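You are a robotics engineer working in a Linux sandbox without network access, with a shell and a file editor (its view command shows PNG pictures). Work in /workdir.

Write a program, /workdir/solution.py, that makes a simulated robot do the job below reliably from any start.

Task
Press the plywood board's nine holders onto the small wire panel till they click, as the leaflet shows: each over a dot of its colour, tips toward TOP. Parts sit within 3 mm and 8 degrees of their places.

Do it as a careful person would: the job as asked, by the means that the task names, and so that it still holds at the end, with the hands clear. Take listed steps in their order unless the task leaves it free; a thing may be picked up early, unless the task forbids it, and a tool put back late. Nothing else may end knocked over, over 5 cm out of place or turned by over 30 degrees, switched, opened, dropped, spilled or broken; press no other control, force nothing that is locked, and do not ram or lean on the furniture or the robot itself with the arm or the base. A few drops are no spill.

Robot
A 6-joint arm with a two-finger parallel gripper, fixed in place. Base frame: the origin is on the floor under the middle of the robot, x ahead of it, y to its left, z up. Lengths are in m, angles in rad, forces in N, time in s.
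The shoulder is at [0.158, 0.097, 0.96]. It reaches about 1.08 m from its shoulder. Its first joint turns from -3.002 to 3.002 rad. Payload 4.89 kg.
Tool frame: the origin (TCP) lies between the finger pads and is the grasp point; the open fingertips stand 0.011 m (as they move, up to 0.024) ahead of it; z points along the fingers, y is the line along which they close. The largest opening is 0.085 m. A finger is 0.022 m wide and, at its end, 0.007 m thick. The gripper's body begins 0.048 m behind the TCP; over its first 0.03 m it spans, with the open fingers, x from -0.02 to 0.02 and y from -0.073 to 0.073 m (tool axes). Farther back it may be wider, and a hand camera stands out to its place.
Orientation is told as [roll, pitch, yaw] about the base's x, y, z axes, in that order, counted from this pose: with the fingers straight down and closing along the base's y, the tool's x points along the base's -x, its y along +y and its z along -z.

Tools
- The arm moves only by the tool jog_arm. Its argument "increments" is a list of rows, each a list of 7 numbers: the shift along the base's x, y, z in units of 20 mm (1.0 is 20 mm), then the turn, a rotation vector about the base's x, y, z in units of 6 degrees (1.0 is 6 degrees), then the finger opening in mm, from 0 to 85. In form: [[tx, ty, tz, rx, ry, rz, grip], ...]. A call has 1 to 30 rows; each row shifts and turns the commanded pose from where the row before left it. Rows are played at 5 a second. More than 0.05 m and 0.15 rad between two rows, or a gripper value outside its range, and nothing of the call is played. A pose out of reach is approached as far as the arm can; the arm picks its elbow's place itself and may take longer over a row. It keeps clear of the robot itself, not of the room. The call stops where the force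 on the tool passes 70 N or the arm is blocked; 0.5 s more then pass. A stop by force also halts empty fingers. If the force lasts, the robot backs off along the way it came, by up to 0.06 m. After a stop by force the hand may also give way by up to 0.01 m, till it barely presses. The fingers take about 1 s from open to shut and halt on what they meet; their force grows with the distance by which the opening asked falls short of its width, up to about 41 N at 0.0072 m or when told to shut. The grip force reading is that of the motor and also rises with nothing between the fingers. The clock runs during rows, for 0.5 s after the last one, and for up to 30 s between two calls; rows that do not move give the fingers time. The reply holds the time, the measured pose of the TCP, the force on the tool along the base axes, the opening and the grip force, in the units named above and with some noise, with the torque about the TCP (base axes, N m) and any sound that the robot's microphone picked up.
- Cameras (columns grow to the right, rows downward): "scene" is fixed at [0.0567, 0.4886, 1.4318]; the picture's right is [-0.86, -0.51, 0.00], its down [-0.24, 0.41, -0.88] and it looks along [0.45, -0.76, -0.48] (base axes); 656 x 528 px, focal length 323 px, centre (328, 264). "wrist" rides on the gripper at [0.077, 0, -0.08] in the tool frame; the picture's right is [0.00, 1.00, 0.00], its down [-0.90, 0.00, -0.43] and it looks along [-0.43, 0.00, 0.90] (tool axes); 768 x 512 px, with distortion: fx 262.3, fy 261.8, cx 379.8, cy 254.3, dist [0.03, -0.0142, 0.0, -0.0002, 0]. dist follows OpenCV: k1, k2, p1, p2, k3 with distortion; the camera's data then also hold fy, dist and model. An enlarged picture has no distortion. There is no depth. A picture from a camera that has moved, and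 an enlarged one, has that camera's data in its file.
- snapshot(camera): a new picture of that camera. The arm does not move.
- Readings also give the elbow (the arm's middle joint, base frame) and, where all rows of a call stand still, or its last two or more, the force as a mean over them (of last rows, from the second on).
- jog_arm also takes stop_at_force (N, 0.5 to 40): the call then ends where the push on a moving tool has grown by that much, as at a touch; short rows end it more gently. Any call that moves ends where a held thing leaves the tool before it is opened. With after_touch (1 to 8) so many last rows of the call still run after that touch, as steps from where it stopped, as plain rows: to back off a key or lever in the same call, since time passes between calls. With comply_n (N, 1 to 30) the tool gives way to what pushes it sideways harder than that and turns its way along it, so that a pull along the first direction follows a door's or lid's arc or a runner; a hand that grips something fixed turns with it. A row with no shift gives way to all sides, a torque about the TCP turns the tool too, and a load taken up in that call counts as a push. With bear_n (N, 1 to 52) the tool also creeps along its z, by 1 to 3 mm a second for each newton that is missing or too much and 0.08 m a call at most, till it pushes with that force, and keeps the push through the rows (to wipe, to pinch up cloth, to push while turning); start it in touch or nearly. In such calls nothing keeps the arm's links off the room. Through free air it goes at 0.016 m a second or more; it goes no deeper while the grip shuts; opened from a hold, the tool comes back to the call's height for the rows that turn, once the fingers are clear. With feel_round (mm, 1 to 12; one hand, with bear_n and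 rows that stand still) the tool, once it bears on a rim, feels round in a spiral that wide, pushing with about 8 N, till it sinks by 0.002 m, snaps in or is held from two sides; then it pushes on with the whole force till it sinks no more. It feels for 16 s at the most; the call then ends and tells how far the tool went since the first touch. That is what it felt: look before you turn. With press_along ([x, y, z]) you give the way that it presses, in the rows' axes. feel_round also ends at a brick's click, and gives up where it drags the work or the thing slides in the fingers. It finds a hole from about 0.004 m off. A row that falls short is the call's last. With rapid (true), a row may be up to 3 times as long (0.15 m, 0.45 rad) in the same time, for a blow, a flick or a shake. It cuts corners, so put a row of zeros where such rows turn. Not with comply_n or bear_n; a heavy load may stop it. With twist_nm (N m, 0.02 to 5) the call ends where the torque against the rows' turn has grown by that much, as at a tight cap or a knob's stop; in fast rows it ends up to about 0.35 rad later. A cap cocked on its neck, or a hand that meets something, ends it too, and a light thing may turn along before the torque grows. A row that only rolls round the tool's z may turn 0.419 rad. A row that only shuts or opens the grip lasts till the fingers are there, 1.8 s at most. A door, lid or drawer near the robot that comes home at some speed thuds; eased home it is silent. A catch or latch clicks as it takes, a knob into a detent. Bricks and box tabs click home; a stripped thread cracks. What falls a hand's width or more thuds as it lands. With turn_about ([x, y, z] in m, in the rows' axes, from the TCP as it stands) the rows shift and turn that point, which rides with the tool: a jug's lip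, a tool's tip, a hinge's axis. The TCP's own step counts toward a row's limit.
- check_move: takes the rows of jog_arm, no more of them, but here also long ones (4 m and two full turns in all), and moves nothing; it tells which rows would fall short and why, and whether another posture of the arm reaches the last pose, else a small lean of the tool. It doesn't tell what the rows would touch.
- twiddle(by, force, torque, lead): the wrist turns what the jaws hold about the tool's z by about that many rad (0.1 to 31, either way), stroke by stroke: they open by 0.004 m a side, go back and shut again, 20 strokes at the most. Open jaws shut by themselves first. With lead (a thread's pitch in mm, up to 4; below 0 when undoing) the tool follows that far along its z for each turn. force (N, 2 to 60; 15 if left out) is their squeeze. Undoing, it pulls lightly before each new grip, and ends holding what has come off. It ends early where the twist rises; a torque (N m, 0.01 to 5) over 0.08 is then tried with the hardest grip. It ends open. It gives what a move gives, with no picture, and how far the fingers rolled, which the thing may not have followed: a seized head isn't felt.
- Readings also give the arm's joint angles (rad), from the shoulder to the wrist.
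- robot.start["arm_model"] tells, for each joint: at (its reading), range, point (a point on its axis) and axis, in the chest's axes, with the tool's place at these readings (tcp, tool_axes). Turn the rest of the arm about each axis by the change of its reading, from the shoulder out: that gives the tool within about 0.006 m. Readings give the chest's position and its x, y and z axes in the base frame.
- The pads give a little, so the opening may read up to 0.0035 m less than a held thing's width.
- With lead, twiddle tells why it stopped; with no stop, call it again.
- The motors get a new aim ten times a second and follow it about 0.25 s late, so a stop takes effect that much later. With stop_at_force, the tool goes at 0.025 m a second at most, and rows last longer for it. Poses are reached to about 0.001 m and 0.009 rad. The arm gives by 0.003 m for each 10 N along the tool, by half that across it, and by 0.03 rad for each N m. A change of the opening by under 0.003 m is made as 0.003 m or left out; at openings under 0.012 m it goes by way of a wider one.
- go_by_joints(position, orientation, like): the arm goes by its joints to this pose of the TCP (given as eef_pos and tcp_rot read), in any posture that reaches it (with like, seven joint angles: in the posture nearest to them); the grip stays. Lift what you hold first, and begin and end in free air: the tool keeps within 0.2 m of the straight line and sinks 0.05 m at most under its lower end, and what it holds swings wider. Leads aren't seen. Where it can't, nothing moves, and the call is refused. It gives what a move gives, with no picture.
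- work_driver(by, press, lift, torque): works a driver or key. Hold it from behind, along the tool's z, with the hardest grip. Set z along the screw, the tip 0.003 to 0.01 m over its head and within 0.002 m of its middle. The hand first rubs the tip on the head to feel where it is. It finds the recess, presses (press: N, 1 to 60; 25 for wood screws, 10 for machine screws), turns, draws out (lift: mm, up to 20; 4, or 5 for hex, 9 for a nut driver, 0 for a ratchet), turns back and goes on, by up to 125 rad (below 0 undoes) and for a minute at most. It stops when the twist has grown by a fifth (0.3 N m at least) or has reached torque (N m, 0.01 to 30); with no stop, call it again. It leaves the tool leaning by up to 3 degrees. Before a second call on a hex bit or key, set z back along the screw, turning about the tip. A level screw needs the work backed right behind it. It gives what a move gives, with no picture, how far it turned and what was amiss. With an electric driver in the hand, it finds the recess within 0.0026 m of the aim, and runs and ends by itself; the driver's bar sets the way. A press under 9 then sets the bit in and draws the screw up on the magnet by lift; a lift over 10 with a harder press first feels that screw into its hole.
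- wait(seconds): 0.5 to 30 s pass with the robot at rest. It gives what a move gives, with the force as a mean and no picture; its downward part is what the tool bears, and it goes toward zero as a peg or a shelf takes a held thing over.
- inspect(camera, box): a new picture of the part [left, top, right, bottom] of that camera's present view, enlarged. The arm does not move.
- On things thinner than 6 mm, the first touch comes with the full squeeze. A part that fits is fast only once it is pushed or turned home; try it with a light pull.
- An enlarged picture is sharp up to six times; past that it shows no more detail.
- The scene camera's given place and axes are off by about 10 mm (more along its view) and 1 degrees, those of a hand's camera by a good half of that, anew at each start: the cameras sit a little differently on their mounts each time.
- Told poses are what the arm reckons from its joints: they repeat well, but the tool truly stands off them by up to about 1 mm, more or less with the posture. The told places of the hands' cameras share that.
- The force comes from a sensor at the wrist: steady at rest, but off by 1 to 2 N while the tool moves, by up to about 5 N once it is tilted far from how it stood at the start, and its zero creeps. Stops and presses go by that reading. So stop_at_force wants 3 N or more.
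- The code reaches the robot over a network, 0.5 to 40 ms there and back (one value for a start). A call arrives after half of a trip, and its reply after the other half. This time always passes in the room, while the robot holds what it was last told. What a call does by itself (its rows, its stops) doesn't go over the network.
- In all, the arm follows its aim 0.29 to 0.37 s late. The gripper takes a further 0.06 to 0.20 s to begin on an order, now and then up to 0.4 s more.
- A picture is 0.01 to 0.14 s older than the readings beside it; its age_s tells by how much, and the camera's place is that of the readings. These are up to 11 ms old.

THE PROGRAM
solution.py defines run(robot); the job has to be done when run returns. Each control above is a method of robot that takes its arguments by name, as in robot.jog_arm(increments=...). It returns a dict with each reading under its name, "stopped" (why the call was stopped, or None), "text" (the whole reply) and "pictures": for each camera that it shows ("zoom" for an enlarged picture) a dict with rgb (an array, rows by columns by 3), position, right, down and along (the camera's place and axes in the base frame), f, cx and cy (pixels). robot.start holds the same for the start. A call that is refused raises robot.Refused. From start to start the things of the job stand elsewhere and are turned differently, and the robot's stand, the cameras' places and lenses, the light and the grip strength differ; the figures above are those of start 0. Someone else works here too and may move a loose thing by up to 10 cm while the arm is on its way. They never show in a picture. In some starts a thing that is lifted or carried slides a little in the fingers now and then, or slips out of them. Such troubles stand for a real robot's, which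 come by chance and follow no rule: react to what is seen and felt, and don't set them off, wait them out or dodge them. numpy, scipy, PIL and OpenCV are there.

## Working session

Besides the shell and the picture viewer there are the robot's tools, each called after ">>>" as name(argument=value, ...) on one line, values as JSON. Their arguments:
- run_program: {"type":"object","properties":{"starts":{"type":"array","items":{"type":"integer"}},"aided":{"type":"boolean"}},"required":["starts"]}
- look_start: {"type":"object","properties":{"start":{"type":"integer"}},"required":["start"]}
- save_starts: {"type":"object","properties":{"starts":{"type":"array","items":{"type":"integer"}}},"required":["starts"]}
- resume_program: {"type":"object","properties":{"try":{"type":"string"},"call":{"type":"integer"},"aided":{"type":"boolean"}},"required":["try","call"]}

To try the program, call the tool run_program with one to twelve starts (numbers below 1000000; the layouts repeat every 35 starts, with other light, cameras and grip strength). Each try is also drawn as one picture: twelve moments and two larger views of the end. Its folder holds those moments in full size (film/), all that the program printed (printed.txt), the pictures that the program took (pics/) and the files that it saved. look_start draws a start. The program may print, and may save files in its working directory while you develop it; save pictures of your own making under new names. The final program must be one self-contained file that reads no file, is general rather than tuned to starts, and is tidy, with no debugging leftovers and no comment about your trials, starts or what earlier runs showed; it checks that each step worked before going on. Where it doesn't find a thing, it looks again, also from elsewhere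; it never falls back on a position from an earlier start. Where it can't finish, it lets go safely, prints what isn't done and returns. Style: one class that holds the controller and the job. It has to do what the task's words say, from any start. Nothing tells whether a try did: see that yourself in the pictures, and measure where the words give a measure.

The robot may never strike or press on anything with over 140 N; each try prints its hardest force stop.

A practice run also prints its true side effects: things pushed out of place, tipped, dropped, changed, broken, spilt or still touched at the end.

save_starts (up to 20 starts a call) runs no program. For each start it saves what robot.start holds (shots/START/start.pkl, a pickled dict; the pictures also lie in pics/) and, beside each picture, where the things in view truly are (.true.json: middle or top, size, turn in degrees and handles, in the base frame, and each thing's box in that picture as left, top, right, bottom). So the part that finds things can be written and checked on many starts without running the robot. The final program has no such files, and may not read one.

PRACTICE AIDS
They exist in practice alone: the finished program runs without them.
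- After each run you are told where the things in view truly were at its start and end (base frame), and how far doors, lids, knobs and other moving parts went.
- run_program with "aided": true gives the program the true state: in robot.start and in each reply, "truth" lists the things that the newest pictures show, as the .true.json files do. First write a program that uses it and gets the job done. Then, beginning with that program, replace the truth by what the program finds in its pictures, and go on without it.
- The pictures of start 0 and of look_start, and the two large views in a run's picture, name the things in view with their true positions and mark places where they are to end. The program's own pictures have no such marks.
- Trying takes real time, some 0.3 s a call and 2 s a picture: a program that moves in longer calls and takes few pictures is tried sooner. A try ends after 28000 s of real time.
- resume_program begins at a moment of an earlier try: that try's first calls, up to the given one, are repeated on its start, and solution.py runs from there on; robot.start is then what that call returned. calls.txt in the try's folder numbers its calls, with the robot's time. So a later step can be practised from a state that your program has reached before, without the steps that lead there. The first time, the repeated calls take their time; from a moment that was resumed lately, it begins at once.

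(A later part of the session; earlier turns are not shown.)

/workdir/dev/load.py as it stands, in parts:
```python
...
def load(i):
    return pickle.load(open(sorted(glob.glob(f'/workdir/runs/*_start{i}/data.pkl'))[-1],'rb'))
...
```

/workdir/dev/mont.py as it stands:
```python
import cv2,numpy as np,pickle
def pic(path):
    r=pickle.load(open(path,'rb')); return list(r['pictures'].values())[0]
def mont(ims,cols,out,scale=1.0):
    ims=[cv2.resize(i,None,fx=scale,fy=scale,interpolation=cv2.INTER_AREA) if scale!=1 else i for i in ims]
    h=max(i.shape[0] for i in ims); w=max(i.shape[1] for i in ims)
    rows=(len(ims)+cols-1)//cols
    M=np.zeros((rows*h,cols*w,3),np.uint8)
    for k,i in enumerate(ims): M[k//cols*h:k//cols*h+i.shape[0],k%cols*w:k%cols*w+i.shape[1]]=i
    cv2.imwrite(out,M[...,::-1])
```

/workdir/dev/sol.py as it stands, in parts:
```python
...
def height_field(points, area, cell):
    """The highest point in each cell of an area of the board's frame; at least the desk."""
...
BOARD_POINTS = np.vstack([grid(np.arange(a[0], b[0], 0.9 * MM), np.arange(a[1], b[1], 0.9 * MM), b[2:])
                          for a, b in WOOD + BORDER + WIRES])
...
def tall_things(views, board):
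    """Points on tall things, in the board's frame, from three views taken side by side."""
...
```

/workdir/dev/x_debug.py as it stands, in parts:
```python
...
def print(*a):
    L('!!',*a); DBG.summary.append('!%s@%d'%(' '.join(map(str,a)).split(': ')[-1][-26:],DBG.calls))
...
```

```bash
cd /workdir; cat dev/src/75_plan.py dev/src/80_actions.py
```

```text
    # ------------------------------------------------------------ choosing grips and places

    def entry(self, poses, widths, openings, terrain):
        """How freely the open hand comes to each pose along its axis, shuts and rises: 0 (not at all) to 3."""
        widths, openings = (np.broadcast_to(values, len(poses)) for values in (widths, openings))
        grade = np.full(len(poses), 3)
        checks = [(poses, openings), (poses, widths), (shifted(poses, HOVER * UP), widths)]
        checks += [(backed_off(poses, back), openings) for back in (5 * MM, 12 * MM, 22 * MM, HOVER)]
        for trial, opening in checks:
            left = np.flatnonzero(grade)
            grade[left] = np.minimum(grade[left], self.clearance(trial[left], opening[left], terrain))
        return grade

    def seat_poses(self, step):
        """The poses in which a step's holder may sit on its crossing."""
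        turns = [0.0, np.pi] if holder_shape(LEAFLET[step][0]).symmetric else [0.0]
        return self.board @ frame(DOTS[step] + SEAT_HEIGHT * UP) @ spin(np.array(turns))

    def set_down_pose(self, holder, rest, grip, width, terrain):
        """A roomy place on the plywood to put the holder down in a resting pose, or None."""
        spots, room = free_spots(terrain)
        upright = rest[2, 2] > 0.9
        here, robot = apply(inverse(self.board), np.array([holder.pose[:3, 3], self.arm.shoulder]))
        way = np.linalg.norm((spots - here)[:, :2], axis=1)
        cost = (way / 0.2 - np.minimum(room, 45 * MM) / (12 * MM) + np.linalg.norm(spots - robot, axis=1) / 0.25
                + np.maximum(SAFE_FRONT - spots[:, 1], 0) / (30 * MM)
                + sum(np.linalg.norm(spots - spot, axis=1) < 25 * MM for spot in self.poor_spots))
        cost += 3 * ~posture(self.arm, self.board @ frame(spots + 0.08 * UP, HAND_DOWN))[0]
        chosen = [k for k in np.argsort(cost) if room[k] > (20 * MM if upright else holder.shape.height / 2 + 6 * MM)][:40]
        if not chosen:
            return None
        swings = np.arange(-165, 181, 15) * DEG if upright else np.arange(-30, 31, 15) * DEG
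        index, swing = grid(chosen, swings).T
        index = index.astype(int)
        toward_robot = np.arctan2(*(robot - spots[index]).T[1::-1])
        centred = shifted(rest, -middle_of(holder.shape, rest) * [1, 1, 0])
        places = self.board @ frame(spots[index]) @ spin(toward_robot + swing) @ centred
        grade = self.entry(places @ grip, width, width + FINGER_ROOM, terrain)
        effort = np.linalg.norm(posture(self.arm, places @ grip)[1] - posture(self.arm, holder.pose @ grip)[1], axis=1)
        cost = np.where(grade >= 2, cost[index] + 0.2 * effort + (3 - grade) + (0 if upright else abs(swing)), np.inf)
        return places[cost.argmin()] if np.isfinite(cost.min()) else None

    def purposes(self, holder, step, terrain):
        """What can be done with the holder: for each purpose its resting pose and every grip's cost."""
        table = grip_table(holder.colour)
        options = []
        for k, rest in enumerate(holder.shape.rests):
            placed = rest @ table.poses
            fits = (lean(placed) < 61 * DEG) & (hand_height(placed, table.widths + FINGER_ROOM) > 0)
            cost = (1.0 if k == 0 else 3.2 + 3 * len(self.poor_spots) + (rest[2, 2] > 0.15)) + 0.3 * (lean(placed) / (45 * DEG)) ** 2
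            options.append((rest, np.where(fits, cost, np.inf)))
        if step is not None:
            aside = np.linalg.norm(table.poses[:, :2, 3], axis=1)
            straight = np.flatnonzero((lean(table.poses) < 11 * DEG) & (aside < 5 * MM) & (table.marks > 0.45))
            widths, cost = table.widths[straight], np.full(len(table.poses), np.inf)
            grade = np.max([self.entry(seat @ table.poses[straight], widths, widths + FINGER_ROOM, terrain)
                            for seat in self.seat_poses(step)], axis=0)
            tip_height = table.poses[straight, 2, 3] - tip_reach(widths)
            cost[straight] = np.where(grade >= 2, 3 * lean(table.poses[straight]) + aside[straight] / (12 * MM)
                                      + tip_height / (40 * MM) + 0.3 * (3 - grade) - 1.5, np.inf)
            options.append((None, cost))
        return options

    def plan(self, holder, step, terrain):
        """The best next move for a holder: onto the step's crossing, else upright, else laid handily."""
        table = grip_table(holder.colour)
        picks = holder.pose @ table.poses
        usable = np.flatnonzero(lean(picks) < 61 * DEG)
        tips = apply(inverse(self.board) @ picks[usable], on_both_fingers(TIP_POINTS, table.widths[usable] + 4 * MM))
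        usable = usable[(headroom(terrain.fingers[0], tips).min(1) > 0) & posture(self.arm, picks[usable])[0]]
        options = self.purposes(holder, step, terrain)
        costs = np.array([cost[usable] for _, cost in options])
        purpose = costs.argmin(0)
        cost = costs.min(0) + 2 * (1 - table.marks[usable]) + 0.3 * (lean(picks[usable]) / (45 * DEG)) ** 2
        for poor in self.poor_grips:
            cost += 0.8 * (abs(apply(picks[usable], TIP_POINTS) - apply(poor, TIP_POINTS)).max((1, 2)) < 6 * MM)
        order = np.argsort(cost)[:np.isfinite(cost).sum()]
        moves = []
        for batch in np.array_split(order, len(order) // 400 + 1):
            if not len(batch) or (len(moves) > 20 and sorted(move[0] for move in moves)[20] < cost[batch[0]]):
                break
            widths = table.widths[usable[batch]]
            for room, penalty in ((FINGER_ROOM, 0.0), (4.5 * MM, 0.4)):
                grade = self.entry(picks[usable[batch]], widths, widths + room, terrain)
                moves += [(cost[k] + penalty + (0, 1.2, 0.3, 0)[g], k, room) for k, g in zip(batch, grade) if g]
        tried = set()
        for total, k, room in sorted(moves):
            rest, grip, width = options[purpose[k]][0], table.poses[usable[k]], table.widths[usable[k]]
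            kind = (purpose[k], *np.round(grip[:3, :3], 2).ravel())
            if kind in tried or len(tried) > 25:
                continue
            tried.add(kind)
            if rest is None:
                seats = self.seat_poses(step)
                grade = self.entry(seats @ grip, width, width + FINGER_ROOM, terrain)
                place = seats[np.argmax(grade - abs(posture(self.arm, seats @ grip)[1][:, 3]) / 10)]
            else:
                place = self.set_down_pose(holder, rest, grip, width, terrain)
            if place is not None:
                return Record(holder=holder, grip=grip, width=width, opening=width + room, place=place,
                              kind="seat" if rest is None else "move", cost=total, mark=table.marks[usable[k]])
        return None

    def plan_drag(self, holder, step):
        """A fingertip pose on top of a holder, and a way to slide it to where it is easier to grip."""
        terrain = self.terrain(holder)
        points = apply(inverse(self.board) @ holder.pose, holder.shape.surface[::7])
        top = points[points[:, 2] > points[:, 2].max() - 1.5 * MM].mean(0)
        outward = unit((self.on_board(*top) - self.arm.shoulder) * [1, 1, 0])
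        x, y, roll, tilt = grid(*[np.arange(-6, 7, 3) * MM] * 2, np.arange(0, 360, 30) * DEG, [0, 15 * DEG, 30 * DEG]).T
        axes = turn(np.outer(tilt, np.cross(outward, UP))) @ turn(np.outer(roll, UP)) @ HAND_DOWN
        tips = apply(self.board, np.stack([top[0] + x, top[1] + y, points[:, 2].max() + 0 * x], -1))
        tools = backed_off(frame(tips, axes), tip_reach(0.0))
        cost = np.hypot(x, y) / (6 * MM) + tilt / (15 * DEG) + abs(posture(self.arm, tools)[1][:, 3]) / 10
        cost += sum(abs(tools - poor).max((1, 2)) < 0.01 for poor in self.poor_grips)
        cost[self.entry(shifted(tools, -2 * MM * UP), 0.0, 0.0, terrain) < 2] = np.inf
        tools = tools[np.argsort(cost)[:min(60, np.isfinite(cost).sum())]]

        floor = points[:, 2].min()
        room = ndimage.distance_transform_edt(terrain.bare.heights < floor + 6 * MM) * terrain.bare.cell
        room = Record(heights=-room, origin=terrain.bare.origin, cell=terrain.bare.cell)
        ways = []
        for way in turn(np.outer(np.arange(24) * 15 * DEG, UP))[:, 0]:
            path = points + np.arange(16)[:, None, None] * 3 * MM * way
            caught = (headroom(terrain.bare, path) < -1.5 * MM).mean(1)
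            free = np.cumprod((caught <= caught[0] + 0.004) & (path[..., 1].min(1) > DESK_FRONT)).sum()
            for k in range(3, free, 3):
                gain = np.minimum(headroom(room, path[k] * [1, 1, 0]), 25 * MM).mean()
                ways.append((gain - 0.02 * k * 3 * MM * (1 + 4 * dot(self.board[:3, :3] @ way, outward)), k * 3 * MM * way))
        moves = []
        for _, way in sorted(ways, key=lambda item: -item[0])[:40:4]:
            way, clear = self.board[:3, :3] @ way, tools
            for share in np.linspace(0.2, 1, 5):
                clear = clear[self.clearance(shifted(clear, share * way - 2 * MM * UP), 0.0, terrain) >= 2]
            if len(clear) and len(moves) < 4:
                after = self.plan(Record(**{**vars(holder), "pose": shifted(holder.pose, way)}), step, terrain)
                moves.append(Record(kind="drag", holder=holder, tool=clear[0], way=way,
                                    cost=4.0 + (after.cost if after else 10.0)))
        return min(moves, key=lambda move: move.cost, default=None)

    # ------------------------------------------------------------ handling a holder

    def view_of(self, shape, pose):
        """A picture that a holder at this pose fills."""
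        centre = middle_of(shape, pose)
        distance = np.linalg.norm((self.pose @ self.mount)[:3, 3] - centre)
        return self.sorted_view(centre, float(np.clip(distance / (shape.height + 25 * MM) * 1.7, 2, 4.5)))

    def withdraw(self, distance):
        self.slide(-distance * self.pose[:3, 2], step=6 * MM)

    def reach_depth(self, holder, tool):
        """How far the tool must back off from this pose to be clear of the holder."""
        behind = apply(inverse(tool) @ holder.pose, holder.shape.corners)[:, 2].min()
        return max(HOVER, tip_reach(0.0) - behind + 15 * MM)

    def pick_up(self, move):
        """Take a loose holder with the planned grip and lift it."""
        holder, name = move.holder, NAMES[move.holder.colour]
        back = self.reach_depth(holder, holder.pose @ move.grip)
        self.poor_grips.append(holder.pose @ move.grip)
        self.set_fingers(move.opening)
        self.travel(backed_off(holder.pose @ move.grip, back))
        seen = sight(self.view_of(holder.shape, holder.pose), self.board, holder, holder.pose, self.neighbours(holder))
        shift = middle_of(holder.shape, seen.pose) - middle_of(holder.shape, holder.pose)
        if seen.support < 0.5:
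            raise Setback(f"the {name} is no longer where it was")
        holder.pose = shifted(holder.pose, shift)
        goal = holder.pose @ move.grip
        self.settle(backed_off(goal, back))
        if self.feel_to(goal[:3, 3]) > 2.5 * MM:
            self.withdraw(back)
            raise Setback(f"the fingers met something on their way to the {name}")
        self.set_fingers(0)
        if not -4.5 * MM < self.gap - move.width < 2 * MM:
            self.set_fingers(move.opening)
            self.withdraw(back)
            raise Setback(f"the grip on the {name} failed")
        holder.in_hand, holder.width = inverse(self.pose) @ holder.pose, self.gap
        holder.in_hand = frame(holder.in_hand[:3, 3] * [1, 0, 1] + inverse(move.grip)[:3, 3] * [0, 1, 0],
                               move.grip[:3, :3].T)
        self.held, self.loose = holder, [other for other in self.loose if other is not holder]
        self.relief = self.terrain()
        self.slide(HOVER * UP, step=6 * MM)
        exposure = SAFE_FRONT - apply(inverse(self.board), holder.pose[None, :3, 3])[0, 1]
        if exposure > 40 * MM:  # away from the desk's edge before anything else
            self.play(self.route(shifted(self.pose, exposure * self.board[:3, 1])) or [])

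    def hover_over(self, place):
        """Carry the held holder to just above a place and see how it sits in the fingers; return the view."""
        holder, name = self.held, NAMES[self.held.colour]
        for _ in range(3):
            self.travel(shifted(place @ inverse(holder.in_hand), HOVER * UP))
            expected = self.pose @ holder.in_hand
            view = self.view_of(holder.shape, expected)
            seen = sight_in_hand(view, self.board, holder)
            if seen.support < 0.5:
                raise Setback(f"the {name} can't be made out between the fingers")
            holder.pose, holder.in_hand = seen.pose, inverse(self.pose) @ seen.pose
            if apart(holder.shape, seen.pose, expected) < 2.5 * MM:
                return view
            if not self.entry(place[None] @ inverse(holder.in_hand), holder.width, holder.width + FINGER_ROOM, self.relief)[0]:
                break
        raise Setback(f"the {name} has slid too far in the fingers")

    def lower_to(self, goal, force):
        """Come straight down on a pose from above; return how far above it something was touched."""
        self.settle(shifted(goal, HOVER * UP))
        self.zero = self.force_at_rest()
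        return self.feel_to(goal[:3, 3] - 4 * MM * UP, force) - 4 * MM

    def rise_over(self, goal):
        self.slide(goal[:3, 3] + HOVER * UP - self.pose[:3, 3], step=6 * MM)

    def let_go(self):
        """Open the fingers around the held holder and draw them back."""
        holder, self.held = self.held, None
        holder.pose = self.pose @ holder.in_hand
        self.set_fingers(holder.width + FINGER_ROOM)
        self.withdraw(self.reach_depth(holder, self.pose))
        return holder

    def put_down(self, place):
        """Set the held holder on the plywood."""
        self.hover_over(place)
        goal = place @ inverse(self.held.in_hand)
        if self.lower_to(goal, 3.0) > 5 * MM:
            self.rise_over(goal)
            self.hover_over(place)
            goal = place @ inverse(self.held.in_hand)
            if self.lower_to(goal, 3.0) > 5 * MM:
                self.rise_over(goal)
                self.poor_spots.append(apply(inverse(self.board), place[None, :3, 3])[0])
                self.unsure.append(place[:3, 3])
                raise Setback("something lies where the holder was to be put down")
        self.loose.append(self.let_go())
        self.relief = self.terrain()

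    def drag(self, move):
        """Slide a holder to a roomier place with the shut fingertips on top of it."""
        self.poor_grips.append(move.tool)
        self.set_fingers(0)
        self.travel(shifted(move.tool, HOVER * UP))
        if self.feel_to(move.tool[:3, 3] - 4 * MM * UP, 3.0) < 8 * MM and self.reply["stopped"]:
            self.slide(-MM * UP)
            self.slide(move.way, step=3 * MM, stop_at_force=8.0)
        self.slide(HOVER * UP, step=6 * MM)
        self.unsure.append(middle_of(move.holder.shape, move.holder.pose) + move.way / 2)

    # ------------------------------------------------------------ pressing a holder home

    def force_at_rest(self):
        self.play([self.pose] * 3)
        return np.array(self.reply["wrist_force"])

    def load_to(self, force, till_click=False):
        """Lower or raise the aim in small steps till the hand pushes straight down with a force."""
        for _ in range(30):
            felt = np.array(self.reply["wrist_force"]) - self.zero
            if abs(felt[2] - force) < 1.5 or (till_click and self.clicked):
                return
            aim = np.r_[0.15 * felt[:2], np.clip(0.35 * (felt[2] - force), -2.0, 5.0)] * MM
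            self.play([shifted(self.pose, aim)] * 3)

    def push_till_click(self):
        """Push down ever harder till it clicks, then ease off.

        The panel lies loose in its brackets, so the hand must never pull on a seated holder.
        """
        self.load_to(PRESS_LIMIT, till_click=True)
        self.load_to(2.0)

    def straddle(self, place, step):
        """Lower the held holder till its legs straddle both wires of its crossing."""
        for x, y in ((0, 0), (-1.3, 0), (1.3, 0), (0, 1.2), (0, -1.2), (-2.6, 0), (2.6, 0)):
            view = self.hover_over(place)
            wires, support = sight_wires(view, self.board, [self.held, *self.neighbours()], DOTS[step])
            seat = wires @ inverse(self.board) @ place if support > 0.55 else place
            goal = seat @ inverse(self.held.in_hand) @ frame([x * MM, y * MM, 0.0])
            if self.lower_to(goal, 8.0) < 4.5 * MM or self.clicked:
                return
            self.rise_over(goal)
        raise Setback(f"the legs of the {NAMES[self.held.colour]} don't go over the wires")

    def press_on_top(self, holder):
        """Press a holder that stands on its crossing with the shut fingertips; return whether it is down."""
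        top = holder.pose[:3, 3] + holder.shape.height * UP
        goal = frame(top - tip_reach(0.0) * self.pose[:3, 2], self.pose[:3, :3])
        self.set_fingers(0)
        down = abs(self.lower_to(goal, 4.0)) < 3 * MM
        if down:
            self.push_till_click()
        self.rise_over(goal)
        return down

    def sits_at(self, holder, place):
        """Whether the hand camera shows the holder at this place."""
        seen = sight(self.view_of(holder.shape, place), self.board, holder, place, self.neighbours(holder))
        return seen.support > 0.5 and apart(holder.shape, seen.pose, place) < 3 * MM

    def check_seat(self, step):
        """See that a fitted holder is on its crossing; if a closer look finds it off there, it counts as loose."""
        holder = self.seated[step]
        if self.sits_at(holder, holder.pose):
            return
        del self.seated[step]
        self.look_closely(middle_of(holder.shape, holder.pose))
        self.loose = [other for other in self.loose if np.linalg.norm((other.pose - holder.pose)[:3, 3]) > 4 * MM]
        if not self.missing(holder.colour):
            raise Setback(f"the {NAMES[holder.colour]} is off its crossing")
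        self.seated[step] = holder
        self.relief = self.terrain()

    def press_home(self, place, step):
        """Press the held holder onto its crossing till it clicks, and let go."""
        self.clicked = False
        self.straddle(place, step)
        self.push_till_click()
        holder = self.let_go()
        holder.pose = place
        if not (self.clicked or (self.sits_at(holder, place) and self.press_on_top(holder))):
            self.unsure.append(middle_of(holder.shape, place))
            raise Setback(f"the {NAMES[holder.colour]} didn't click")
        self.seated[step] = holder
        self.relief = self.terrain()
        self.check_seat(step)
```

```bash
cd /workdir; cat dev/src/90_job.py dev/x_debug.py dev/build.py dev/ed.py dev/load.py; ls dev runs
```

```text
    # ------------------------------------------------------------ the job

    def park(self):
        """Put the held holder down on the plywood, in whatever way its grip allows."""
        holder = self.held
        holder.pose, grip = self.pose @ holder.in_hand, inverse(holder.in_hand)
        try:
            for rest in holder.shape.rests:
                place = self.set_down_pose(holder, rest, grip, holder.width, self.relief)
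                if place is not None:
                    return self.put_down(place)
        except Setback as setback:
            print(setback)
        if self.held:
            self.put_down_by_touch()

    def put_down_by_touch(self):
        """Lower the held holder over the roomiest spot till something touches, and let go."""
        spots, room = free_spots(self.relief)
        spots = apply(self.board, spots[np.argsort(-room)[:60]])
        overhead = np.array([frame(spot + 0.11 * UP) @ spin(roll) @ frame(axes=HAND_DOWN)
                             for spot in spots for roll in np.arange(4) * np.pi / 2])
        goals = overhead[self.clearance(shifted(overhead, -0.07 * UP), self.held.width) > 0]
        if len(goals):
            self.travel(goals[0])
        self.feel_to(np.r_[self.pose[:2, 3], self.board[2, 3]], 3.0)
        holder = self.let_go()
        self.unsure.append(np.r_[holder.pose[:2, 3], self.board[2, 3] + 10 * MM])

    def wanted(self, step):
        """The holders to deal with for a step: any that lie on the panel, else those of its colour."""
        places = [apply(inverse(self.board) @ holder.pose, holder.shape.middle[None])[0] for holder in self.loose]
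        strays = [holder for holder, place in zip(self.loose, places) if (abs(place[:2]) < [0.15, 0.075]).all()]
        return strays or [holder for holder in self.loose if holder.colour == LEAFLET[step][0]]

    def choose_move(self, step):
        """A move for a wanted holder; if none is easy, one that makes room for it."""
        wanted = [(holder, step if holder.colour == LEAFLET[step][0] else None) for holder in self.wanted(step)]
        moves = [self.plan(holder, aim, self.terrain(holder)) for holder, aim in wanted]
        if all(move is None or move.cost > 6.0 for move in moves):
            for holder, aim in wanted:
                moves.append(self.plan_drag(holder, aim))
                for other in self.loose:
                    if other is not holder and distance_to(other, middle_of(holder.shape, holder.pose)) < 60 * MM:
                        after = self.plan(holder, aim, self.terrain(holder, other))
                        move = after and self.plan(other, None, self.terrain(other))
                        if move:
                            move.cost += after.cost
                            moves.append(move)
        return min(filter(None, moves), key=lambda move: move.cost, default=None)

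    def next_move(self, step):
        """Choose a move, having looked closely at the holder that it is for."""
        colour = LEAFLET[step][0]
        self.looked = []
        while self.unsure:
            self.look_closely(self.unsure.pop())
        for _ in range(6):
            if not self.wanted(step):
                self.survey()
            move, wanted = self.choose_move(step), self.wanted(step)
            if not wanted:
                raise Setback(f"no {NAMES[colour]} is to be seen")
            places = [middle_of(holder.shape, holder.pose) for holder in ([move.holder] if move else wanted)]
            unseen = [place for place in places if all(np.linalg.norm(place - other) > 30 * MM for other in self.looked)]
            if move and not unseen:
                return move
            if not unseen:
                break
            self.look_closely(unseen[0])
        raise Setback(f"there is no way to grip the {NAMES[colour]}")

    def advance(self, step):
        """Make one move toward getting a step done."""
        if self.held:
            return self.park()
        move = self.next_move(step)
        if move.kind == "drag":
            return self.drag(move)
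        self.pick_up(move)
        if move.kind == "seat":
            return self.press_home(move.place, step)
        self.put_down(move.place)
        if move.place[2, 2] < 0.9:
            self.poor_spots.append(apply(inverse(self.board), move.place[None, :3, 3])[0])

    def attempt(self, action, *arguments):
        """Do something; say so if it goes wrong."""
        try:
            action(*arguments)
        except (Setback, self.robot.Refused) as trouble:
            print(f"Setback: {trouble}")

    def fit_in_order(self):
        """Go through the leaflet's open steps; return whether all are done."""
        for step in range(len(LEAFLET)):
            self.poor_spots, self.poor_grips = [], []
            for _ in range(20):
                if step not in self.seated:
                    self.attempt(self.advance, step)
            if step not in self.seated:
                return False
        return True

    def check_panel(self):
        """Look at every fitted holder once more."""
        for step in sorted(self.seated):
            self.go_to_view(self.on_board(*DOTS[step]), self.board[:3, :3] @ [0, -0.05, 0.2], raised=14 * DEG)
            self.check_seat(step)

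    def stand_clear(self):
        """End with nothing in the hand and the hand above everything."""
        if self.held:
            self.attempt(self.park)
        if self.held:
            self.feel_to(np.r_[self.pose[:2, 3], self.board[2, 3]], 3.0)
            self.let_go()
        if self.board is not None:
            self.slide(max(self.board[2, 3] + 0.15 - self.pose[2, 3], 0.0) * UP)

    def do_job(self):
        for _ in range(3):
            if self.wood is None:
                self.attempt(self.learn_desk)
        for _ in range(3 if self.wood is not None else 0):
            if len(self.seated) < len(LEAFLET) and self.fit_in_order():
                self.attempt(self.check_panel)
        self.attempt(self.stand_clear)
        undone = [f"{step + 1} ({NAMES[LEAFLET[step][0]]})" for step in range(len(LEAFLET)) if step not in self.seated]
        print(f"Not done: step {', '.join(undone)}." if undone else "All nine holders are pressed home.")


def run(robot):
    PanelFitter(robot).do_job()
import pickle,time,functools,builtins,traceback
np.set_printoptions(precision=2,suppress=True,linewidth=200)
DBG=Record(n=0,k=0,log=open('log.txt','w'),calls=0,summary=[],f=None)
def L(*a): builtins.print(*a,file=DBG.log,flush=True)
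def print(*a):
    L('!!',*a); DBG.summary.append('!%s@%d'%(' '.join(map(str,a)).split(': ')[-1][-26:],DBG.calls))
def _mm(f,p): return (apply(inverse(f.board),np.reshape(p,(1,3)))[0]*1e3).round(1)
def _h(f,h):
    z=(inverse(f.board)@h.pose)[:3,2]
    return '%s%s el%d az%d s%.2f'%(h.colour,_mm(f,middle_of(h.shape,h.pose)).round().astype(int),np.degrees(np.arcsin(np.clip(z[2],-1,1))),np.degrees(np.arctan2(z[1],z[0])),getattr(h,'score',0))
def _tell(f,m):
    if m is None: return 'NONE'
    if m.kind=='drag': return 'DRAG %s way %s c%.2f lean %d'%(_h(f,m.holder),(m.way@f.board[:3,:3]*1e3).round(),m.cost,np.degrees(lean(m.tool)))
    h=m.holder; kind='SEAT' if m.kind=='seat' else 'stand' if m.place[2,2]>.9 else 'lay'
    return '%s %s c%.2f m%.2f ax%s w%.0f o%.0f lean %d>%d'%(kind,_h(f,h),m.cost,m.mark,'xyz'[abs(m.grip[:3,1]).argmax()],m.width*1e3,m.opening*1e3,np.degrees(lean(h.pose@m.grip)),np.degrees(lean(m.place@m.grip)))+(' tip%.1f'%((m.grip[2,3]-tip_reach(m.width))*1e3) if m.kind=='seat' else ' at%s'%_mm(f,m.place[:3,3])[:2].astype(int))
def _wrap(name,after=None,before=None):
    g=getattr(PanelFitter,name)
    def w(self,*a,**k):
        DBG.f=self
        if before: before(self,*a,**k)
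        r=g(self,*a,**k)
        if after: after(self,r,*a,**k)
        return r
    setattr(PanelFitter,name,w)
def _draw(f,v,hs):
    im=v.rgb.copy()
    for shape,pose in hs:
        for u in project(v,visible_edges(shape,pose,v,f.board,[])[0])[0]: cv2.circle(im,tuple((u*16).astype(int)),14,(255,0,255),-1,shift=4)
    return im[...,::-1]
def _shot(view,holder,pose,r,held):
    f=DBG.f; shape=holder.shape
    R=f.pose[:3,:3]; d=(middle_of(shape,r.pose)-middle_of(shape,pose))@R*1e3; w=np.degrees(difference(pose,r.pose)[1]@R)
    L('   sight#%d %s x1 sup %.2f d'%(DBG.n,'held' if held else 'free',r.support),d.round(1),w.round(1),'gap %.1f'%(f.gap*1e3),'SLID' if held and apart(shape,pose,r.pose)>2.5e-3 else '')
    if held and apart(shape,pose,r.pose)>2.5e-3: DBG.summary.append('~')
    cv2.imwrite('d%03d.jpg'%DBG.n,_draw(f,view,[(shape,r.pose)]))
    pickle.dump(dict(view=_slim(view),pose=pose,seen=r.pose,held=held,colour=holder.colour,board=f.board,wood=f.wood),open('d%03d.pkl'%DBG.n,'wb')); DBG.n+=1
_s0,_s1,_s2=sight,sight_in_hand,sight_wires
def sight(view,board,holder,pose,*a,**k):
    r=_s0(view,board,holder,pose,*a,**k)
    if not DBG.f.held: _shot(view,holder,pose,r,False)
    return r
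def sight_in_hand(view,board,holder):
    r=_s1(view,board,holder); _shot(view,holder,view.tool@holder.in_hand,r,True); return r
def sight_wires(view,board,hs,c):
    r=_s2(view,board,hs,c); L('   wires %.2f'%r[1],((apply(inverse(board)@r[0],c[None])[0]-c)*1e3).round(1)); return r
def _slim(v): return dict(jpg=cv2.imencode('.jpg',v.rgb,[1,97])[1],**{k:getattr(v,k) for k in ('pose','focal','centre','tool','gap')})
def _state(f): return dict(board=f.board,arm=vars(f.arm),wood=f.wood,loose=[(h.colour,h.pose) for h in f.loose],seated={k:(h.colour,h.pose) for k,h in f.seated.items()},pose=f.pose)
def _views(f,r,*a,**k): DBG.views=r; DBG.before=_state(f)
def _looked(f,r,place=None,*a,**k):
    vs=DBG.views
    L('  %s#%d call %d'%('look' if place is not None else 'SURVEY',DBG.k,DBG.calls),'' if place is None else _mm(f,place).round(),len(vs),'views:',' | '.join(_h(f,h) for h in f.loose if place is None or np.linalg.norm(middle_of(h.shape,h.pose)-place)<.08))
    if vs: cv2.imwrite('k%03d.jpg'%DBG.k,np.hstack([_draw(f,v,[(h.shape,h.pose) for h in f.loose]) for v in vs]))
    pickle.dump(dict(views=[_slim(v) for v in vs],place=place,before=DBG.before,**_state(f)),open('k%03d.pkl'%DBG.k,'wb')); DBG.k+=1
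def _pick(f,m):
    L(' t%.0f call %d'%(f.reply['clock'],DBG.calls),_tell(f,m)); DBG.summary.append(m.holder.colour[:3]+('D' if m.kind=='drag' else 'S' if m.kind=='seat' else 'u' if m.place[2,2]>.9 else 'l'))
def _load(f,r,force,*a,**k):
    L('   load',force,'F',(np.array(f.reply['wrist_force'])-f.zero).round(1),'at',(_mm(f,(f.pose@f.held.in_hand if f.held else f.pose)[:3,3])-DOTS[DBG.step]*1e3).round(1),f.clicked,'gap %.1f'%(f.gap*1e3))
def _note(f,r,reply):
    if reply.get('stopped') and 'as was asked' not in reply['stopped']: L('   STOP call',DBG.calls,reply['stopped'],'gap %.1f'%(f.gap*1e3),np.round(reply['wrist_force'],1))
    if reply.get('heard') not in (None,'snap'): L('   HEARD',reply['heard'])
_wrap('views_from',_views); _wrap('look_closely',_looked); _wrap('pick_up',None,_pick); _wrap('drag',None,_pick); _wrap('press_on_top',None,lambda f,h: print('TOP PRESS')); _wrap('load_to',_load); _wrap('note',_note)
_wrap('survey',lambda f,r,*a,**k:(setattr(DBG,'views',r),_looked(f,r)))
_wrap('advance',None,lambda f,step,*a,**k:(setattr(DBG,'step',step),L('STEP',step+1,'call',DBG.calls)))
_wrap('plan',lambda f,r,h,*a,**k: L('    plan NONE',_h(f,h)) if r is None else None)
_wrap('learn_desk',lambda f,r: pickle.dump(f.clutter.astype(np.float32),open('clutter.pkl','wb')))
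_wrap('sits_at',lambda f,r,*a: None if r else print('DOUBT'))
_wrap('park',None,lambda f: print('PARK')); _wrap('put_down_by_touch',None,lambda f: print('BY TOUCH'))
_wrap('feel_to',lambda f,r,p,*a,**k: L('   feel short %.1f'%(r*1e3),((f.pose[:3,3]-p)*1e3).round(1),'F',np.round(f.reply['wrist_force'],1),'stop' if f.reply['stopped'] else ''))
class _Count:
    def __init__(s,r): s.r=r; s.start=r.start; s.Refused=r.Refused
    def __getattr__(s,n):
        g=getattr(s.r,n)
        def w(*a,**k): DBG.calls+=1; return g(*a,**k)
        return w
_run=run
def run(robot):
    t=time.time()
    try: _run(_Count(robot))
    except Exception: L(traceback.format_exc()); DBG.summary.append('CRASH '+traceback.format_exc()[-200:])
    builtins.print('seated',len(DBG.f.seated),'real %.0f'%(time.time()-t),'calls',DBG.calls,' '.join(DBG.summary)[-700:])
import glob,sys
src=''.join(open(f).read() for f in sorted(glob.glob('/workdir/dev/src/*.py')))
open('/workdir/dev/sol.py','w').write(src)
for extra in sys.argv[1:]: src+='\n\n'+open(extra).read()
open('/workdir/solution.py','w').write(src)
def edit(name,*pairs):
    p='/workdir/dev/'+(name if name.startswith('x_') or name.startswith('t_') else 'src/'+name); s=open(p).read()
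    for a,b in pairs:
        assert a in s,(name,a)
        s=s.replace(a,b)
    open(p,'w').write(s)
def between(name,a,b,new):
    p='/workdir/dev/src/'+name; s=open(p).read(); i=s.index(a); j=s.index(b,i) if b else len(s)
    open(p,'w').write(s[:i]+new+s[j:])
import sys; sys.path.insert(0,'/workdir/dev')
from sol import *
from mont import *
import glob,time,pickle
def load(i):
    return pickle.load(open(sorted(glob.glob(f'/workdir/runs/*_start{i}/data.pkl'))[-1],'rb'))
COL={v:k for k,v in NAMES.items()}
np.set_printoptions(precision=2,suppress=True,linewidth=200)
def overlay(v,hs,board,size=240,others=()):
    im=v.rgb.copy()
    for h in hs:
        for u in project(v,visible_edges(h.shape,h.pose,v,board,others)[0])[0]: cv2.circle(im,tuple((u*16).astype(int)),12,(255,0,255) if h.colour!='orange' else (0,255,255),-1,shift=4)
    if size is None: return im
    c=project(v,apply(hs[0].pose,hs[0].shape.middle[None])[0])[0]
    return cv2.getRectSubPix(im,(size,size),tuple(map(float,c)))
def offline(i):
    R=pickle.load(open('/tmp/fits0.pkl','rb'))+pickle.load(open('/tmp/fits6.pkl','rb'))
    D=load(i); f=PanelFitter.__new__(PanelFitter); f.arm=D['arm']; f.board=D['board']; f.seated={}; f.poor_spots=[]; f.held=None
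    f.clutter=np.vstack(pickle.load(open(f'/tmp/clutter{i}.pkl','rb'))); f.loose=[Record(colour=c,shape=holder_shape(c),pose=p) for j,c,p in R if j==i]
    f.relief=f.terrain(); return f
def tell(f,m):
    if m is None: return 'NONE'
    if m.kind=='drag': return 'DRAG way %s c%.2f lean %d'%((m.way@f.board[:3,:3]*1e3).round(),m.cost,np.degrees(lean(m.tool)))
    h=m.holder; kind='SEAT' if m.kind=='seat' else 'stand' if m.place[2,2]>.9 else 'lay'
    return '%s c%.2f m%.2f ax%s w%.0f o%.0f lean %d>%d'%(kind,m.cost,m.mark,'xyz'[abs(m.grip[:3,1]).argmax()],m.width*1e3,m.opening*1e3,np.degrees(lean(h.pose@m.grip)),np.degrees(lean(m.place@m.grip)))+(' tip%.1f'%((m.grip[2,3]-tip_reach(m.width))*1e3) if m.kind=='seat' else ' at%s'%(apply(inverse(f.board),m.place[None,:3,3])[0,:2]*1e3).astype(int))
def unslim(d,board=None,wood=None):
    v=Record(rgb=cv2.imdecode(d['jpg'],1),**{k:d[k] for k in d if k!='jpg'})
    if board is not None: sort_pixels(v,board,wood)
    return v
def H(c,p): return Record(colour=c,shape=holder_shape(c),pose=p,score=1.5)
def state(run,k,before=False):
    D=pickle.load(open(f'/workdir/runs/{run}/k{k:03d}.pkl','rb')); S=D['before'] if before else D
    f=PanelFitter.__new__(PanelFitter); f.arm=Record(**S['arm']); f.board=S['board']; f.wood=S['wood']; f.pose=S['pose']
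    f.seated={k:H(*v) for k,v in S['seated'].items()}; f.loose=[H(*v) for v in S['loose']]
    f.poor_spots=[]; f.poor_grips=[]; f.unsure=[]; f.held=None; f.clutter=pickle.load(open(f'/workdir/runs/{run}/clutter.pkl','rb'))
    f.relief=f.terrain(); return f,D
def mm(f,p): return (apply(inverse(f.board),np.reshape(p,(1,3)))[0]*1e3).round(1)
dev:
base.py
brd.py
build.py
cal0.npy
cal0.py
cal1.npy
cal2.npy
cal3.npy
cal4.npy
cal5.npy
cal6.npy
cal7.npy
cal8.npy
cal9.npy
drops.pkl
ed.py
geo0.pkl
geo0.py
load.py
mont.py
sol.py
src
t_drops.py
t_find.py
t_fit.py
t_hand.py
t_ik.py
t_log.py
t_map.py
t_plan.py
t_reg.py
t_stereo.py
t_survey.py
t_tint.py
t_white.py
wires.py
x_collect.py
x_debug.py
x_drop.py
x_try1.py

runs:
002_start1
003_start0
004_start0
005_start0
005_start1
005_start2
005_start3
005_start4
005_start5
005_start6
005_start7
005_start8
005_start9
006_start4
007_start0
007_start5
008_start0
008_start1
008_start2
008_start3
008_start6
008_start7
008_start8
008_start9
009_start3
010_start1
010_start3
011_start0
011_start1
011_start2
011_start3
011_start4
011_start5
012_start0
012_start2
012_start4
012_start5
012_start6
012_start7
013_start1
013_start3
013_start6
013_start7
013_start8
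013_start9
014_start10
014_start11
014_start12
014_start13
014_start14
014_start15
014_start16
014_start17
014_start18
014_start19
```

```bash
cd /workdir; cat /tmp/d.py; cat dev/t_stereo.py; cat dev/t_map.py; cat dev/t_hand.py; cat dev/t_drops.py; cat dev/t_reg.py; free -m; du -sh runs; df -h /workdir | tail -1
```

```text
from load import *
import resource,tracemalloc
def rss(n): print(n,'peak RSS %d MB'%(resource.getrusage(resource.RUSAGE_SELF).ru_maxrss/1024),'step peak %d'%(tracemalloc.get_traced_memory()[1]/1e6),'now %d'%(tracemalloc.get_traced_memory()[0]/1e6),flush=True); tracemalloc.reset_peak()
tracemalloc.start(); rss('import')
for c in NAMES: holder_shape(c)
rss('shapes')
for c in NAMES: print(c,len(grip_table(c).poses)); rss('table')
f,D=state('014_start15',14); rss('state'); print(len(f.clutter))
m=f.choose_move(3); print(tell(f,m)); rss('plan')
D=pickle.load(open('/workdir/runs/014_start15/k000.pkl','rb')); vs=[unslim(v,D['board'],D['wood']) for v in D['views']]; rss('views')
fo,_=find_holders(vs,D['board'],SEARCH_AREA,[]); rss('find')
low_things(vs,D['board'],fo); rss('low')
exec(open('/workdir/dev/load.py').read())
def stereo_points(first, second):
    """Points that two views from side by side agree on."""
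    way = second.pose[:3, 3] - first.pose[:3, 3]
    right = unit(way)
    down = unit(np.cross(first.pose[:3, 2], right))
    axes = np.stack([right, down, np.cross(right, down)], -1)
    height, width = first.rgb.shape[:2]
    level = Record(pose=frame(first.pose[:3, 3], axes), focal=first.focal, centre=first.centre)
    ways = rays(level, np.stack(np.meshgrid(np.arange(width), np.arange(height)), -1))
    left_image, right_image = (sample(view.rgb, project(view, view.pose[:3, 3] + ways)[0]) for view in (first, second))
    matcher = cv2.StereoSGBM_create(0, 64, 5, P1=600, P2=4800, disp12MaxDiff=1, uniquenessRatio=15,
                                    speckleWindowSize=400, speckleRange=1, mode=cv2.STEREO_SGBM_MODE_HH)
    disparity = matcher.compute(left_image, right_image) / 16
    good = (disparity > 8) & (disparity < 55)
    return disparity, first.pose[:3, 3] + ways[good] * (first.focal * np.linalg.norm(way) / disparity[good, None])
ims=[]
for i in (0,5):
    D=load(i)
    for a,b in D['stereo']:
        a.pose=a.told@D['err']; b.pose=b.told@D['err']
        t=time.time(); d,P=stereo_points(a,b); print(time.time()-t)
        P=apply(inverse(D['board']),P)
        F=height_field(P,np.array([[-0.7,-0.4],[0.836,0.624]]),0.004).heights
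        ims+=[cv2.applyColorMap(np.uint8(np.clip(d*4,0,255)),cv2.COLORMAP_TURBO)[...,::-1],cv2.resize(cv2.applyColorMap(np.uint8(np.clip((F.T[::-1]+.009)/.3,0,1)**.6*255),cv2.COLORMAP_TURBO)[...,::-1],None,fx=2,fy=2,interpolation=cv2.INTER_NEAREST)]
mont(ims,4,'v/a.png',0.6)
exec(open('/workdir/dev/load.py').read())
R=pickle.load(open('/tmp/fits0.pkl','rb'))+pickle.load(open('/tmp/fits6.pkl','rb'))
ims=[]
for i in (0,1,2,3,6,7,8,9):
    D=load(i); B=D['board']; V=D['survey']; wood=wood_tint(V,B)
    for v in V: sort_pixels(v,B,wood)
    H=[Record(colour=c,shape=holder_shape(c),pose=p) for j,c,p in R if j==i]
    t0=time.time()
    for tr in D['stereo']:
        for v in tr: v.pose=v.told@D['err']
    T=np.vstack([tall_things(tr,B) for tr in D['stereo']]); t1=time.time(); L=low_things(V,B,H); t2=time.time()
    P=np.vstack([T,L,BOARD_POINTS]+[apply(inverse(B)@h.pose,h.shape.surface) for h in H]); r=relief(P)
    print(i,len(T),len(L),'%.1f %.1f %.1f'%(t1-t0,t2-t1,time.time()-t2))
    pickle.dump((T,L),open(f'/tmp/clutter{i}.pkl','wb'))
    F=r.fingers[0].heights[20:,100:500]
    ims.append(cv2.applyColorMap(np.uint8(np.clip((F.T[::-1]+.009)/.25,0,1)**.45*255),cv2.COLORMAP_TURBO)[...,::-1])
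mont(ims,2,'v/a.png',0.9)
from load import *
import re
for run in sys.argv[1:]:
    T=open(f'../runs/{run}/log.txt').read()
    for blk in T.split('STEP ')[1:]:
        m=re.search(r'sight#(\d+) held',blk)
        if not m: continue
        step=int(blk.split()[0])-1
        D=pickle.load(open(f'../runs/{run}/d{int(m[1]):03d}.pkl','rb')); v=unslim(D['view'],D['board'],D['wood'])
        h=H(D['colour'],D['pose']); h.in_hand=inverse(v.tool)@D['pose']; t=time.time()
        b=sight_in_hand(v,D['board'],h); R=v.tool[:3,:3]
        d=(middle_of(h.shape,b.pose)-middle_of(h.shape,h.pose))@R*1e3; w=np.degrees(difference(h.pose,b.pose)[1]@R)
        txt='%s #%s %s s%.2f/%.2f %s %s %.1fs'%(run[-1],m[1],D['colour'][:3],b.support,b.score,d.round(1),w.round(0),time.time()-t)
        l=re.findall(r'load 55.0 F \[.*?\] at \[(.*?)\]',blk)
        if l:
            h.pose=b.pose; seated=[H(LEAFLET[k][0],D['board']@frame(DOTS[k]+SEAT_HEIGHT*UP)) for k in range(step)]; t=time.time()
            B,sup=sight_wires(v,D['board'],[h]+seated,DOTS[step]); rel=inverse(D['board'])@B
            old=pickle.load(open(f'../runs/{run}/d{int(re.findall(r"sight#(\d+) held",blk)[-1]):03d}.pkl','rb'))
            ih_old=inverse(old['view']['tool'])@old['seen']; ih=inverse(v.tool)@b.pose
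            at=np.array(l[0].split(),float)+((ih-ih_old)[:3,3]@R.T@D['board'][:3,:3])*1e3
            wire=(apply(rel,DOTS[step][None])[0]-DOTS[step])*1e3
            print(txt,'| wires %.2f'%sup,wire.round(1),'at',at.round(1),'res',(at-wire-[0,0,2.2]).round(1),'%.1fs'%(time.time()-t))
        elif b.support<.8 or abs(d).max()>1.2 or abs(w).max()>3: print(txt)
from load import *
for run,k,c,p in pickle.load(open('drops.pkl','rb')):
    f,D=state(run,k); h=H(c,p); f.loose=[h]; step=max(i for i,s in enumerate(LEAFLET) if s[0]==c)
    f.seated={i:H(LEAFLET[i][0],f.seat_poses(i)[0]) for i in range(step)}
    f.seated={i:o for i,o in f.seated.items() if np.linalg.norm(apply(o.pose,o.shape.probes)[:,None]-apply(p,h.shape.probes),axis=-1).min()>4*MM}
    t=time.time(); m=f.plan(h,step,f.terrain(h))
    print(run[4:],k,c,mm(f,middle_of(h.shape,p)).round(),'el%d'%np.degrees(np.arcsin(p[2,2])),tell(f,m),'' if m and m.cost<6 else tell(f,f.plan_drag(h,step)))
from load import *
import re,multiprocessing as mp
def job(a):
    run,k=a; D=pickle.load(open(f'{run}/k{k:03d}.pkl','rb')); b=D['board']; f=Record(board=b); t=time.time()
    vs=[unslim(v,b,D['wood']) for v in D['views']]
    found,doubt=find_holders(vs,b,SEARCH_AREA,[H(*h) for h in D['before']['seated'].values()])
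    s=lambda h:'%s%s %.2f/%.2f'%(h.colour[:3],mm(f,middle_of(h.shape,h.pose))[:2].astype(int),h.support,h.score)
    return '%s #%d %.0fs n=%d low: %s || DOUBT(%d) %s'%(run[-10:],k,time.time()-t,len(found),', '.join(s(h) for h in found if h.score<1.35 or h.support<.7),len(doubt),', '.join(s(h) for h in doubt if h.score>.85 or h.support>.62))
J=[(r,int(k)) for pat in sys.argv[1:] for r in sorted(glob.glob('/workdir/runs/%s_start*'%pat)) for k in re.findall(r'SURVEY#(\d+)',open(r+'/log.txt').read())[:2]]
with mp.Pool(4) as p:
    for r in p.imap(job,J): print(r)
               total        used        free      shared  buff/cache   available
Mem:            3984         348        3634          13         234        3636
Swap:              0           0           0
4.5G	runs
/dev/vda        252G  6.2G   76G   8% /
```

```bash
cd /workdir/dev; export OMP_NUM_THREADS=1 PYTHONPATH=.:$PYTHONPATH; cat > /tmp/s.py <<'E'
from load import *
import sol
ims=[]
orig=cv2.StereoSGBM_create
for i in (0,3,7,9):
    D=load(i); B=D['board']
    for tr in D['stereo']:
        for v in tr: v.pose=v.told@D['err']
    for mode in (cv2.STEREO_SGBM_MODE_HH,cv2.STEREO_SGBM_MODE_SGBM,cv2.STEREO_SGBM_MODE_SGBM_3WAY):
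        cv2.StereoSGBM_create=lambda *a,**k: orig(*a,**{**k,'mode':mode})
        t=time.time(); T=np.vstack([tall_things(tr,B) for tr in D['stereo']]); print(i,mode,len(T),'%.1f'%(time.time()-t))
        F=height_field(np.vstack([T,BOARD_POINTS]),np.array([[-0.7,-0.3],[0.9,0.6]]),0.004).heights
        ims.append(cv2.applyColorMap(np.uint8(np.clip((F.T[::-1]+.009)/.3,0,1)**.6*255),cv2.COLORMAP_TURBO)[...,::-1])
mont(ims,3,'/workdir/v/m.png',1.2)
E
python3 /tmp/s.py
```

```text
0 1 73592 0.8
0 0 76500 0.4
0 2 71719 0.3
3 1 83606 0.7
3 0 90300 0.4
3 2 83289 0.3
7 1 91337 0.7
7 0 98111 0.4
7 2 90380 0.3
9 1 93771 0.7
9 0 99996 0.5
9 2 96056 0.3
```

View /workdir/v/m.png

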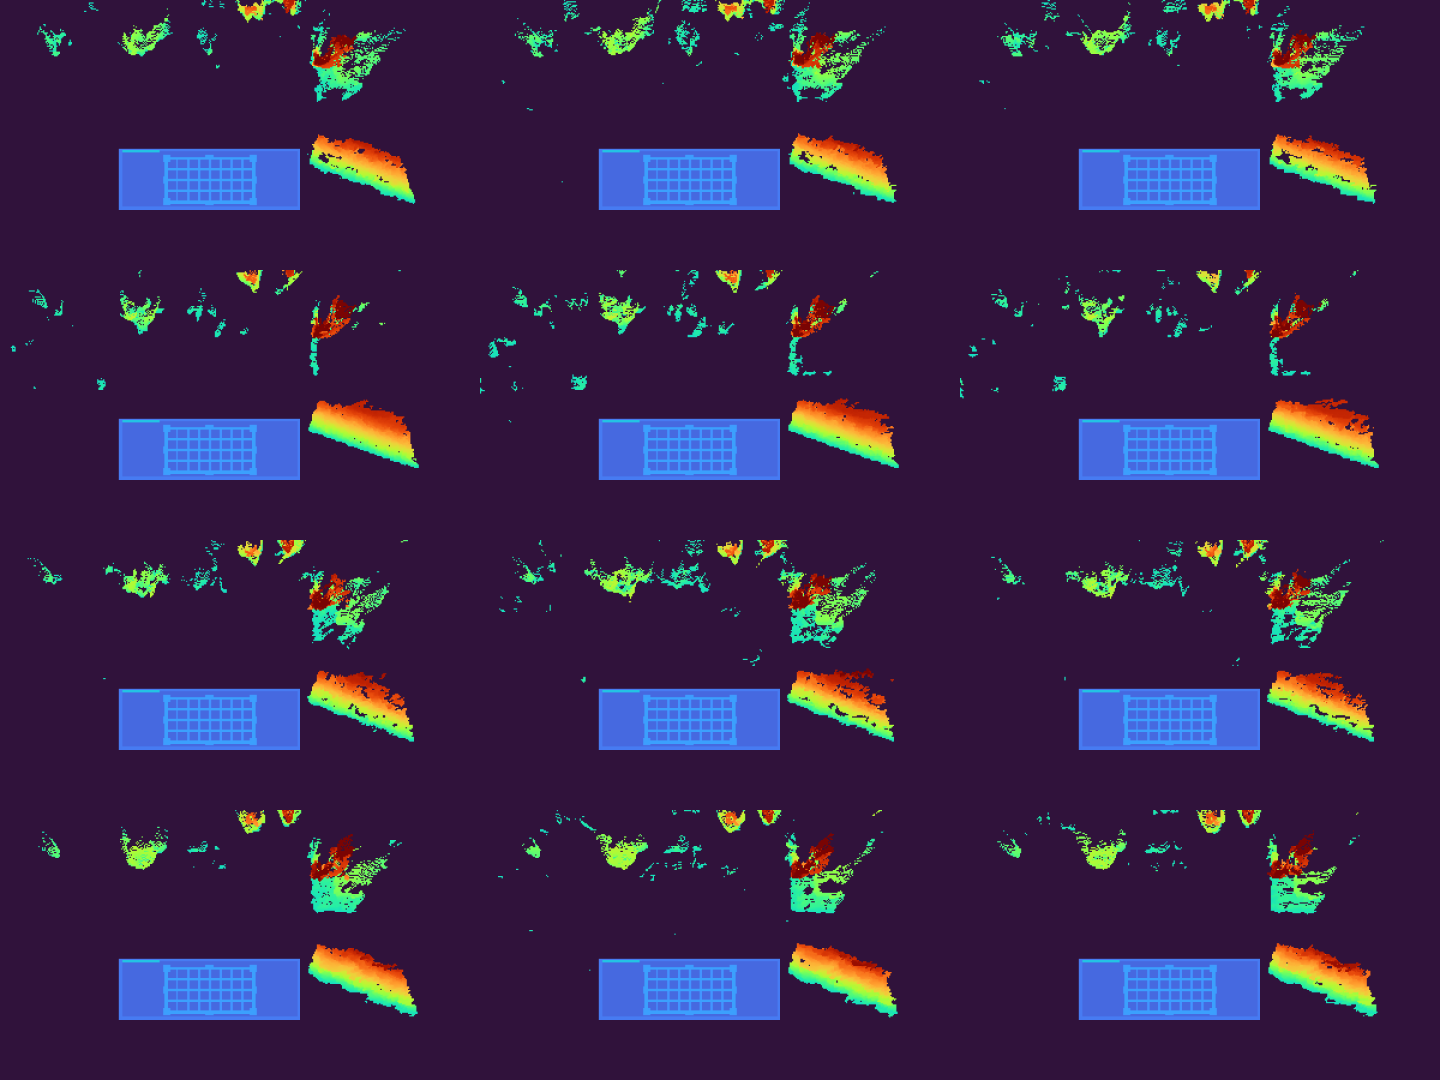

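```bash
cd /workdir/dev; export OMP_NUM_THREADS=1 PYTHONPATH=.:$PYTHONPATH; python3 /tmp/d.py
```

```text
import peak RSS 106 MB step peak 0 now 0
shapes peak RSS 160 MB step peak 59 now 1
black 105506
table peak RSS 160 MB step peak 35 now 17
orange 97076
table peak RSS 172 MB step peak 56 now 31
green 132240
table peak RSS 187 MB step peak 75 now 50
blue 89382
table peak RSS 192 MB step peak 78 now 63
white 96318
table peak RSS 209 MB step peak 92 now 76
state peak RSS 269 MB step peak 147 now 93
424672
SEAT c-0.67 m0.92 axx w9 o18 lean 0>0 tip27.0
plan peak RSS 364 MB step peak 223 now 93
views peak RSS 386 MB step peak 256 now 242
find peak RSS 429 MB step peak 298 now 242
low peak RSS 429 MB step peak 284 now 242
```

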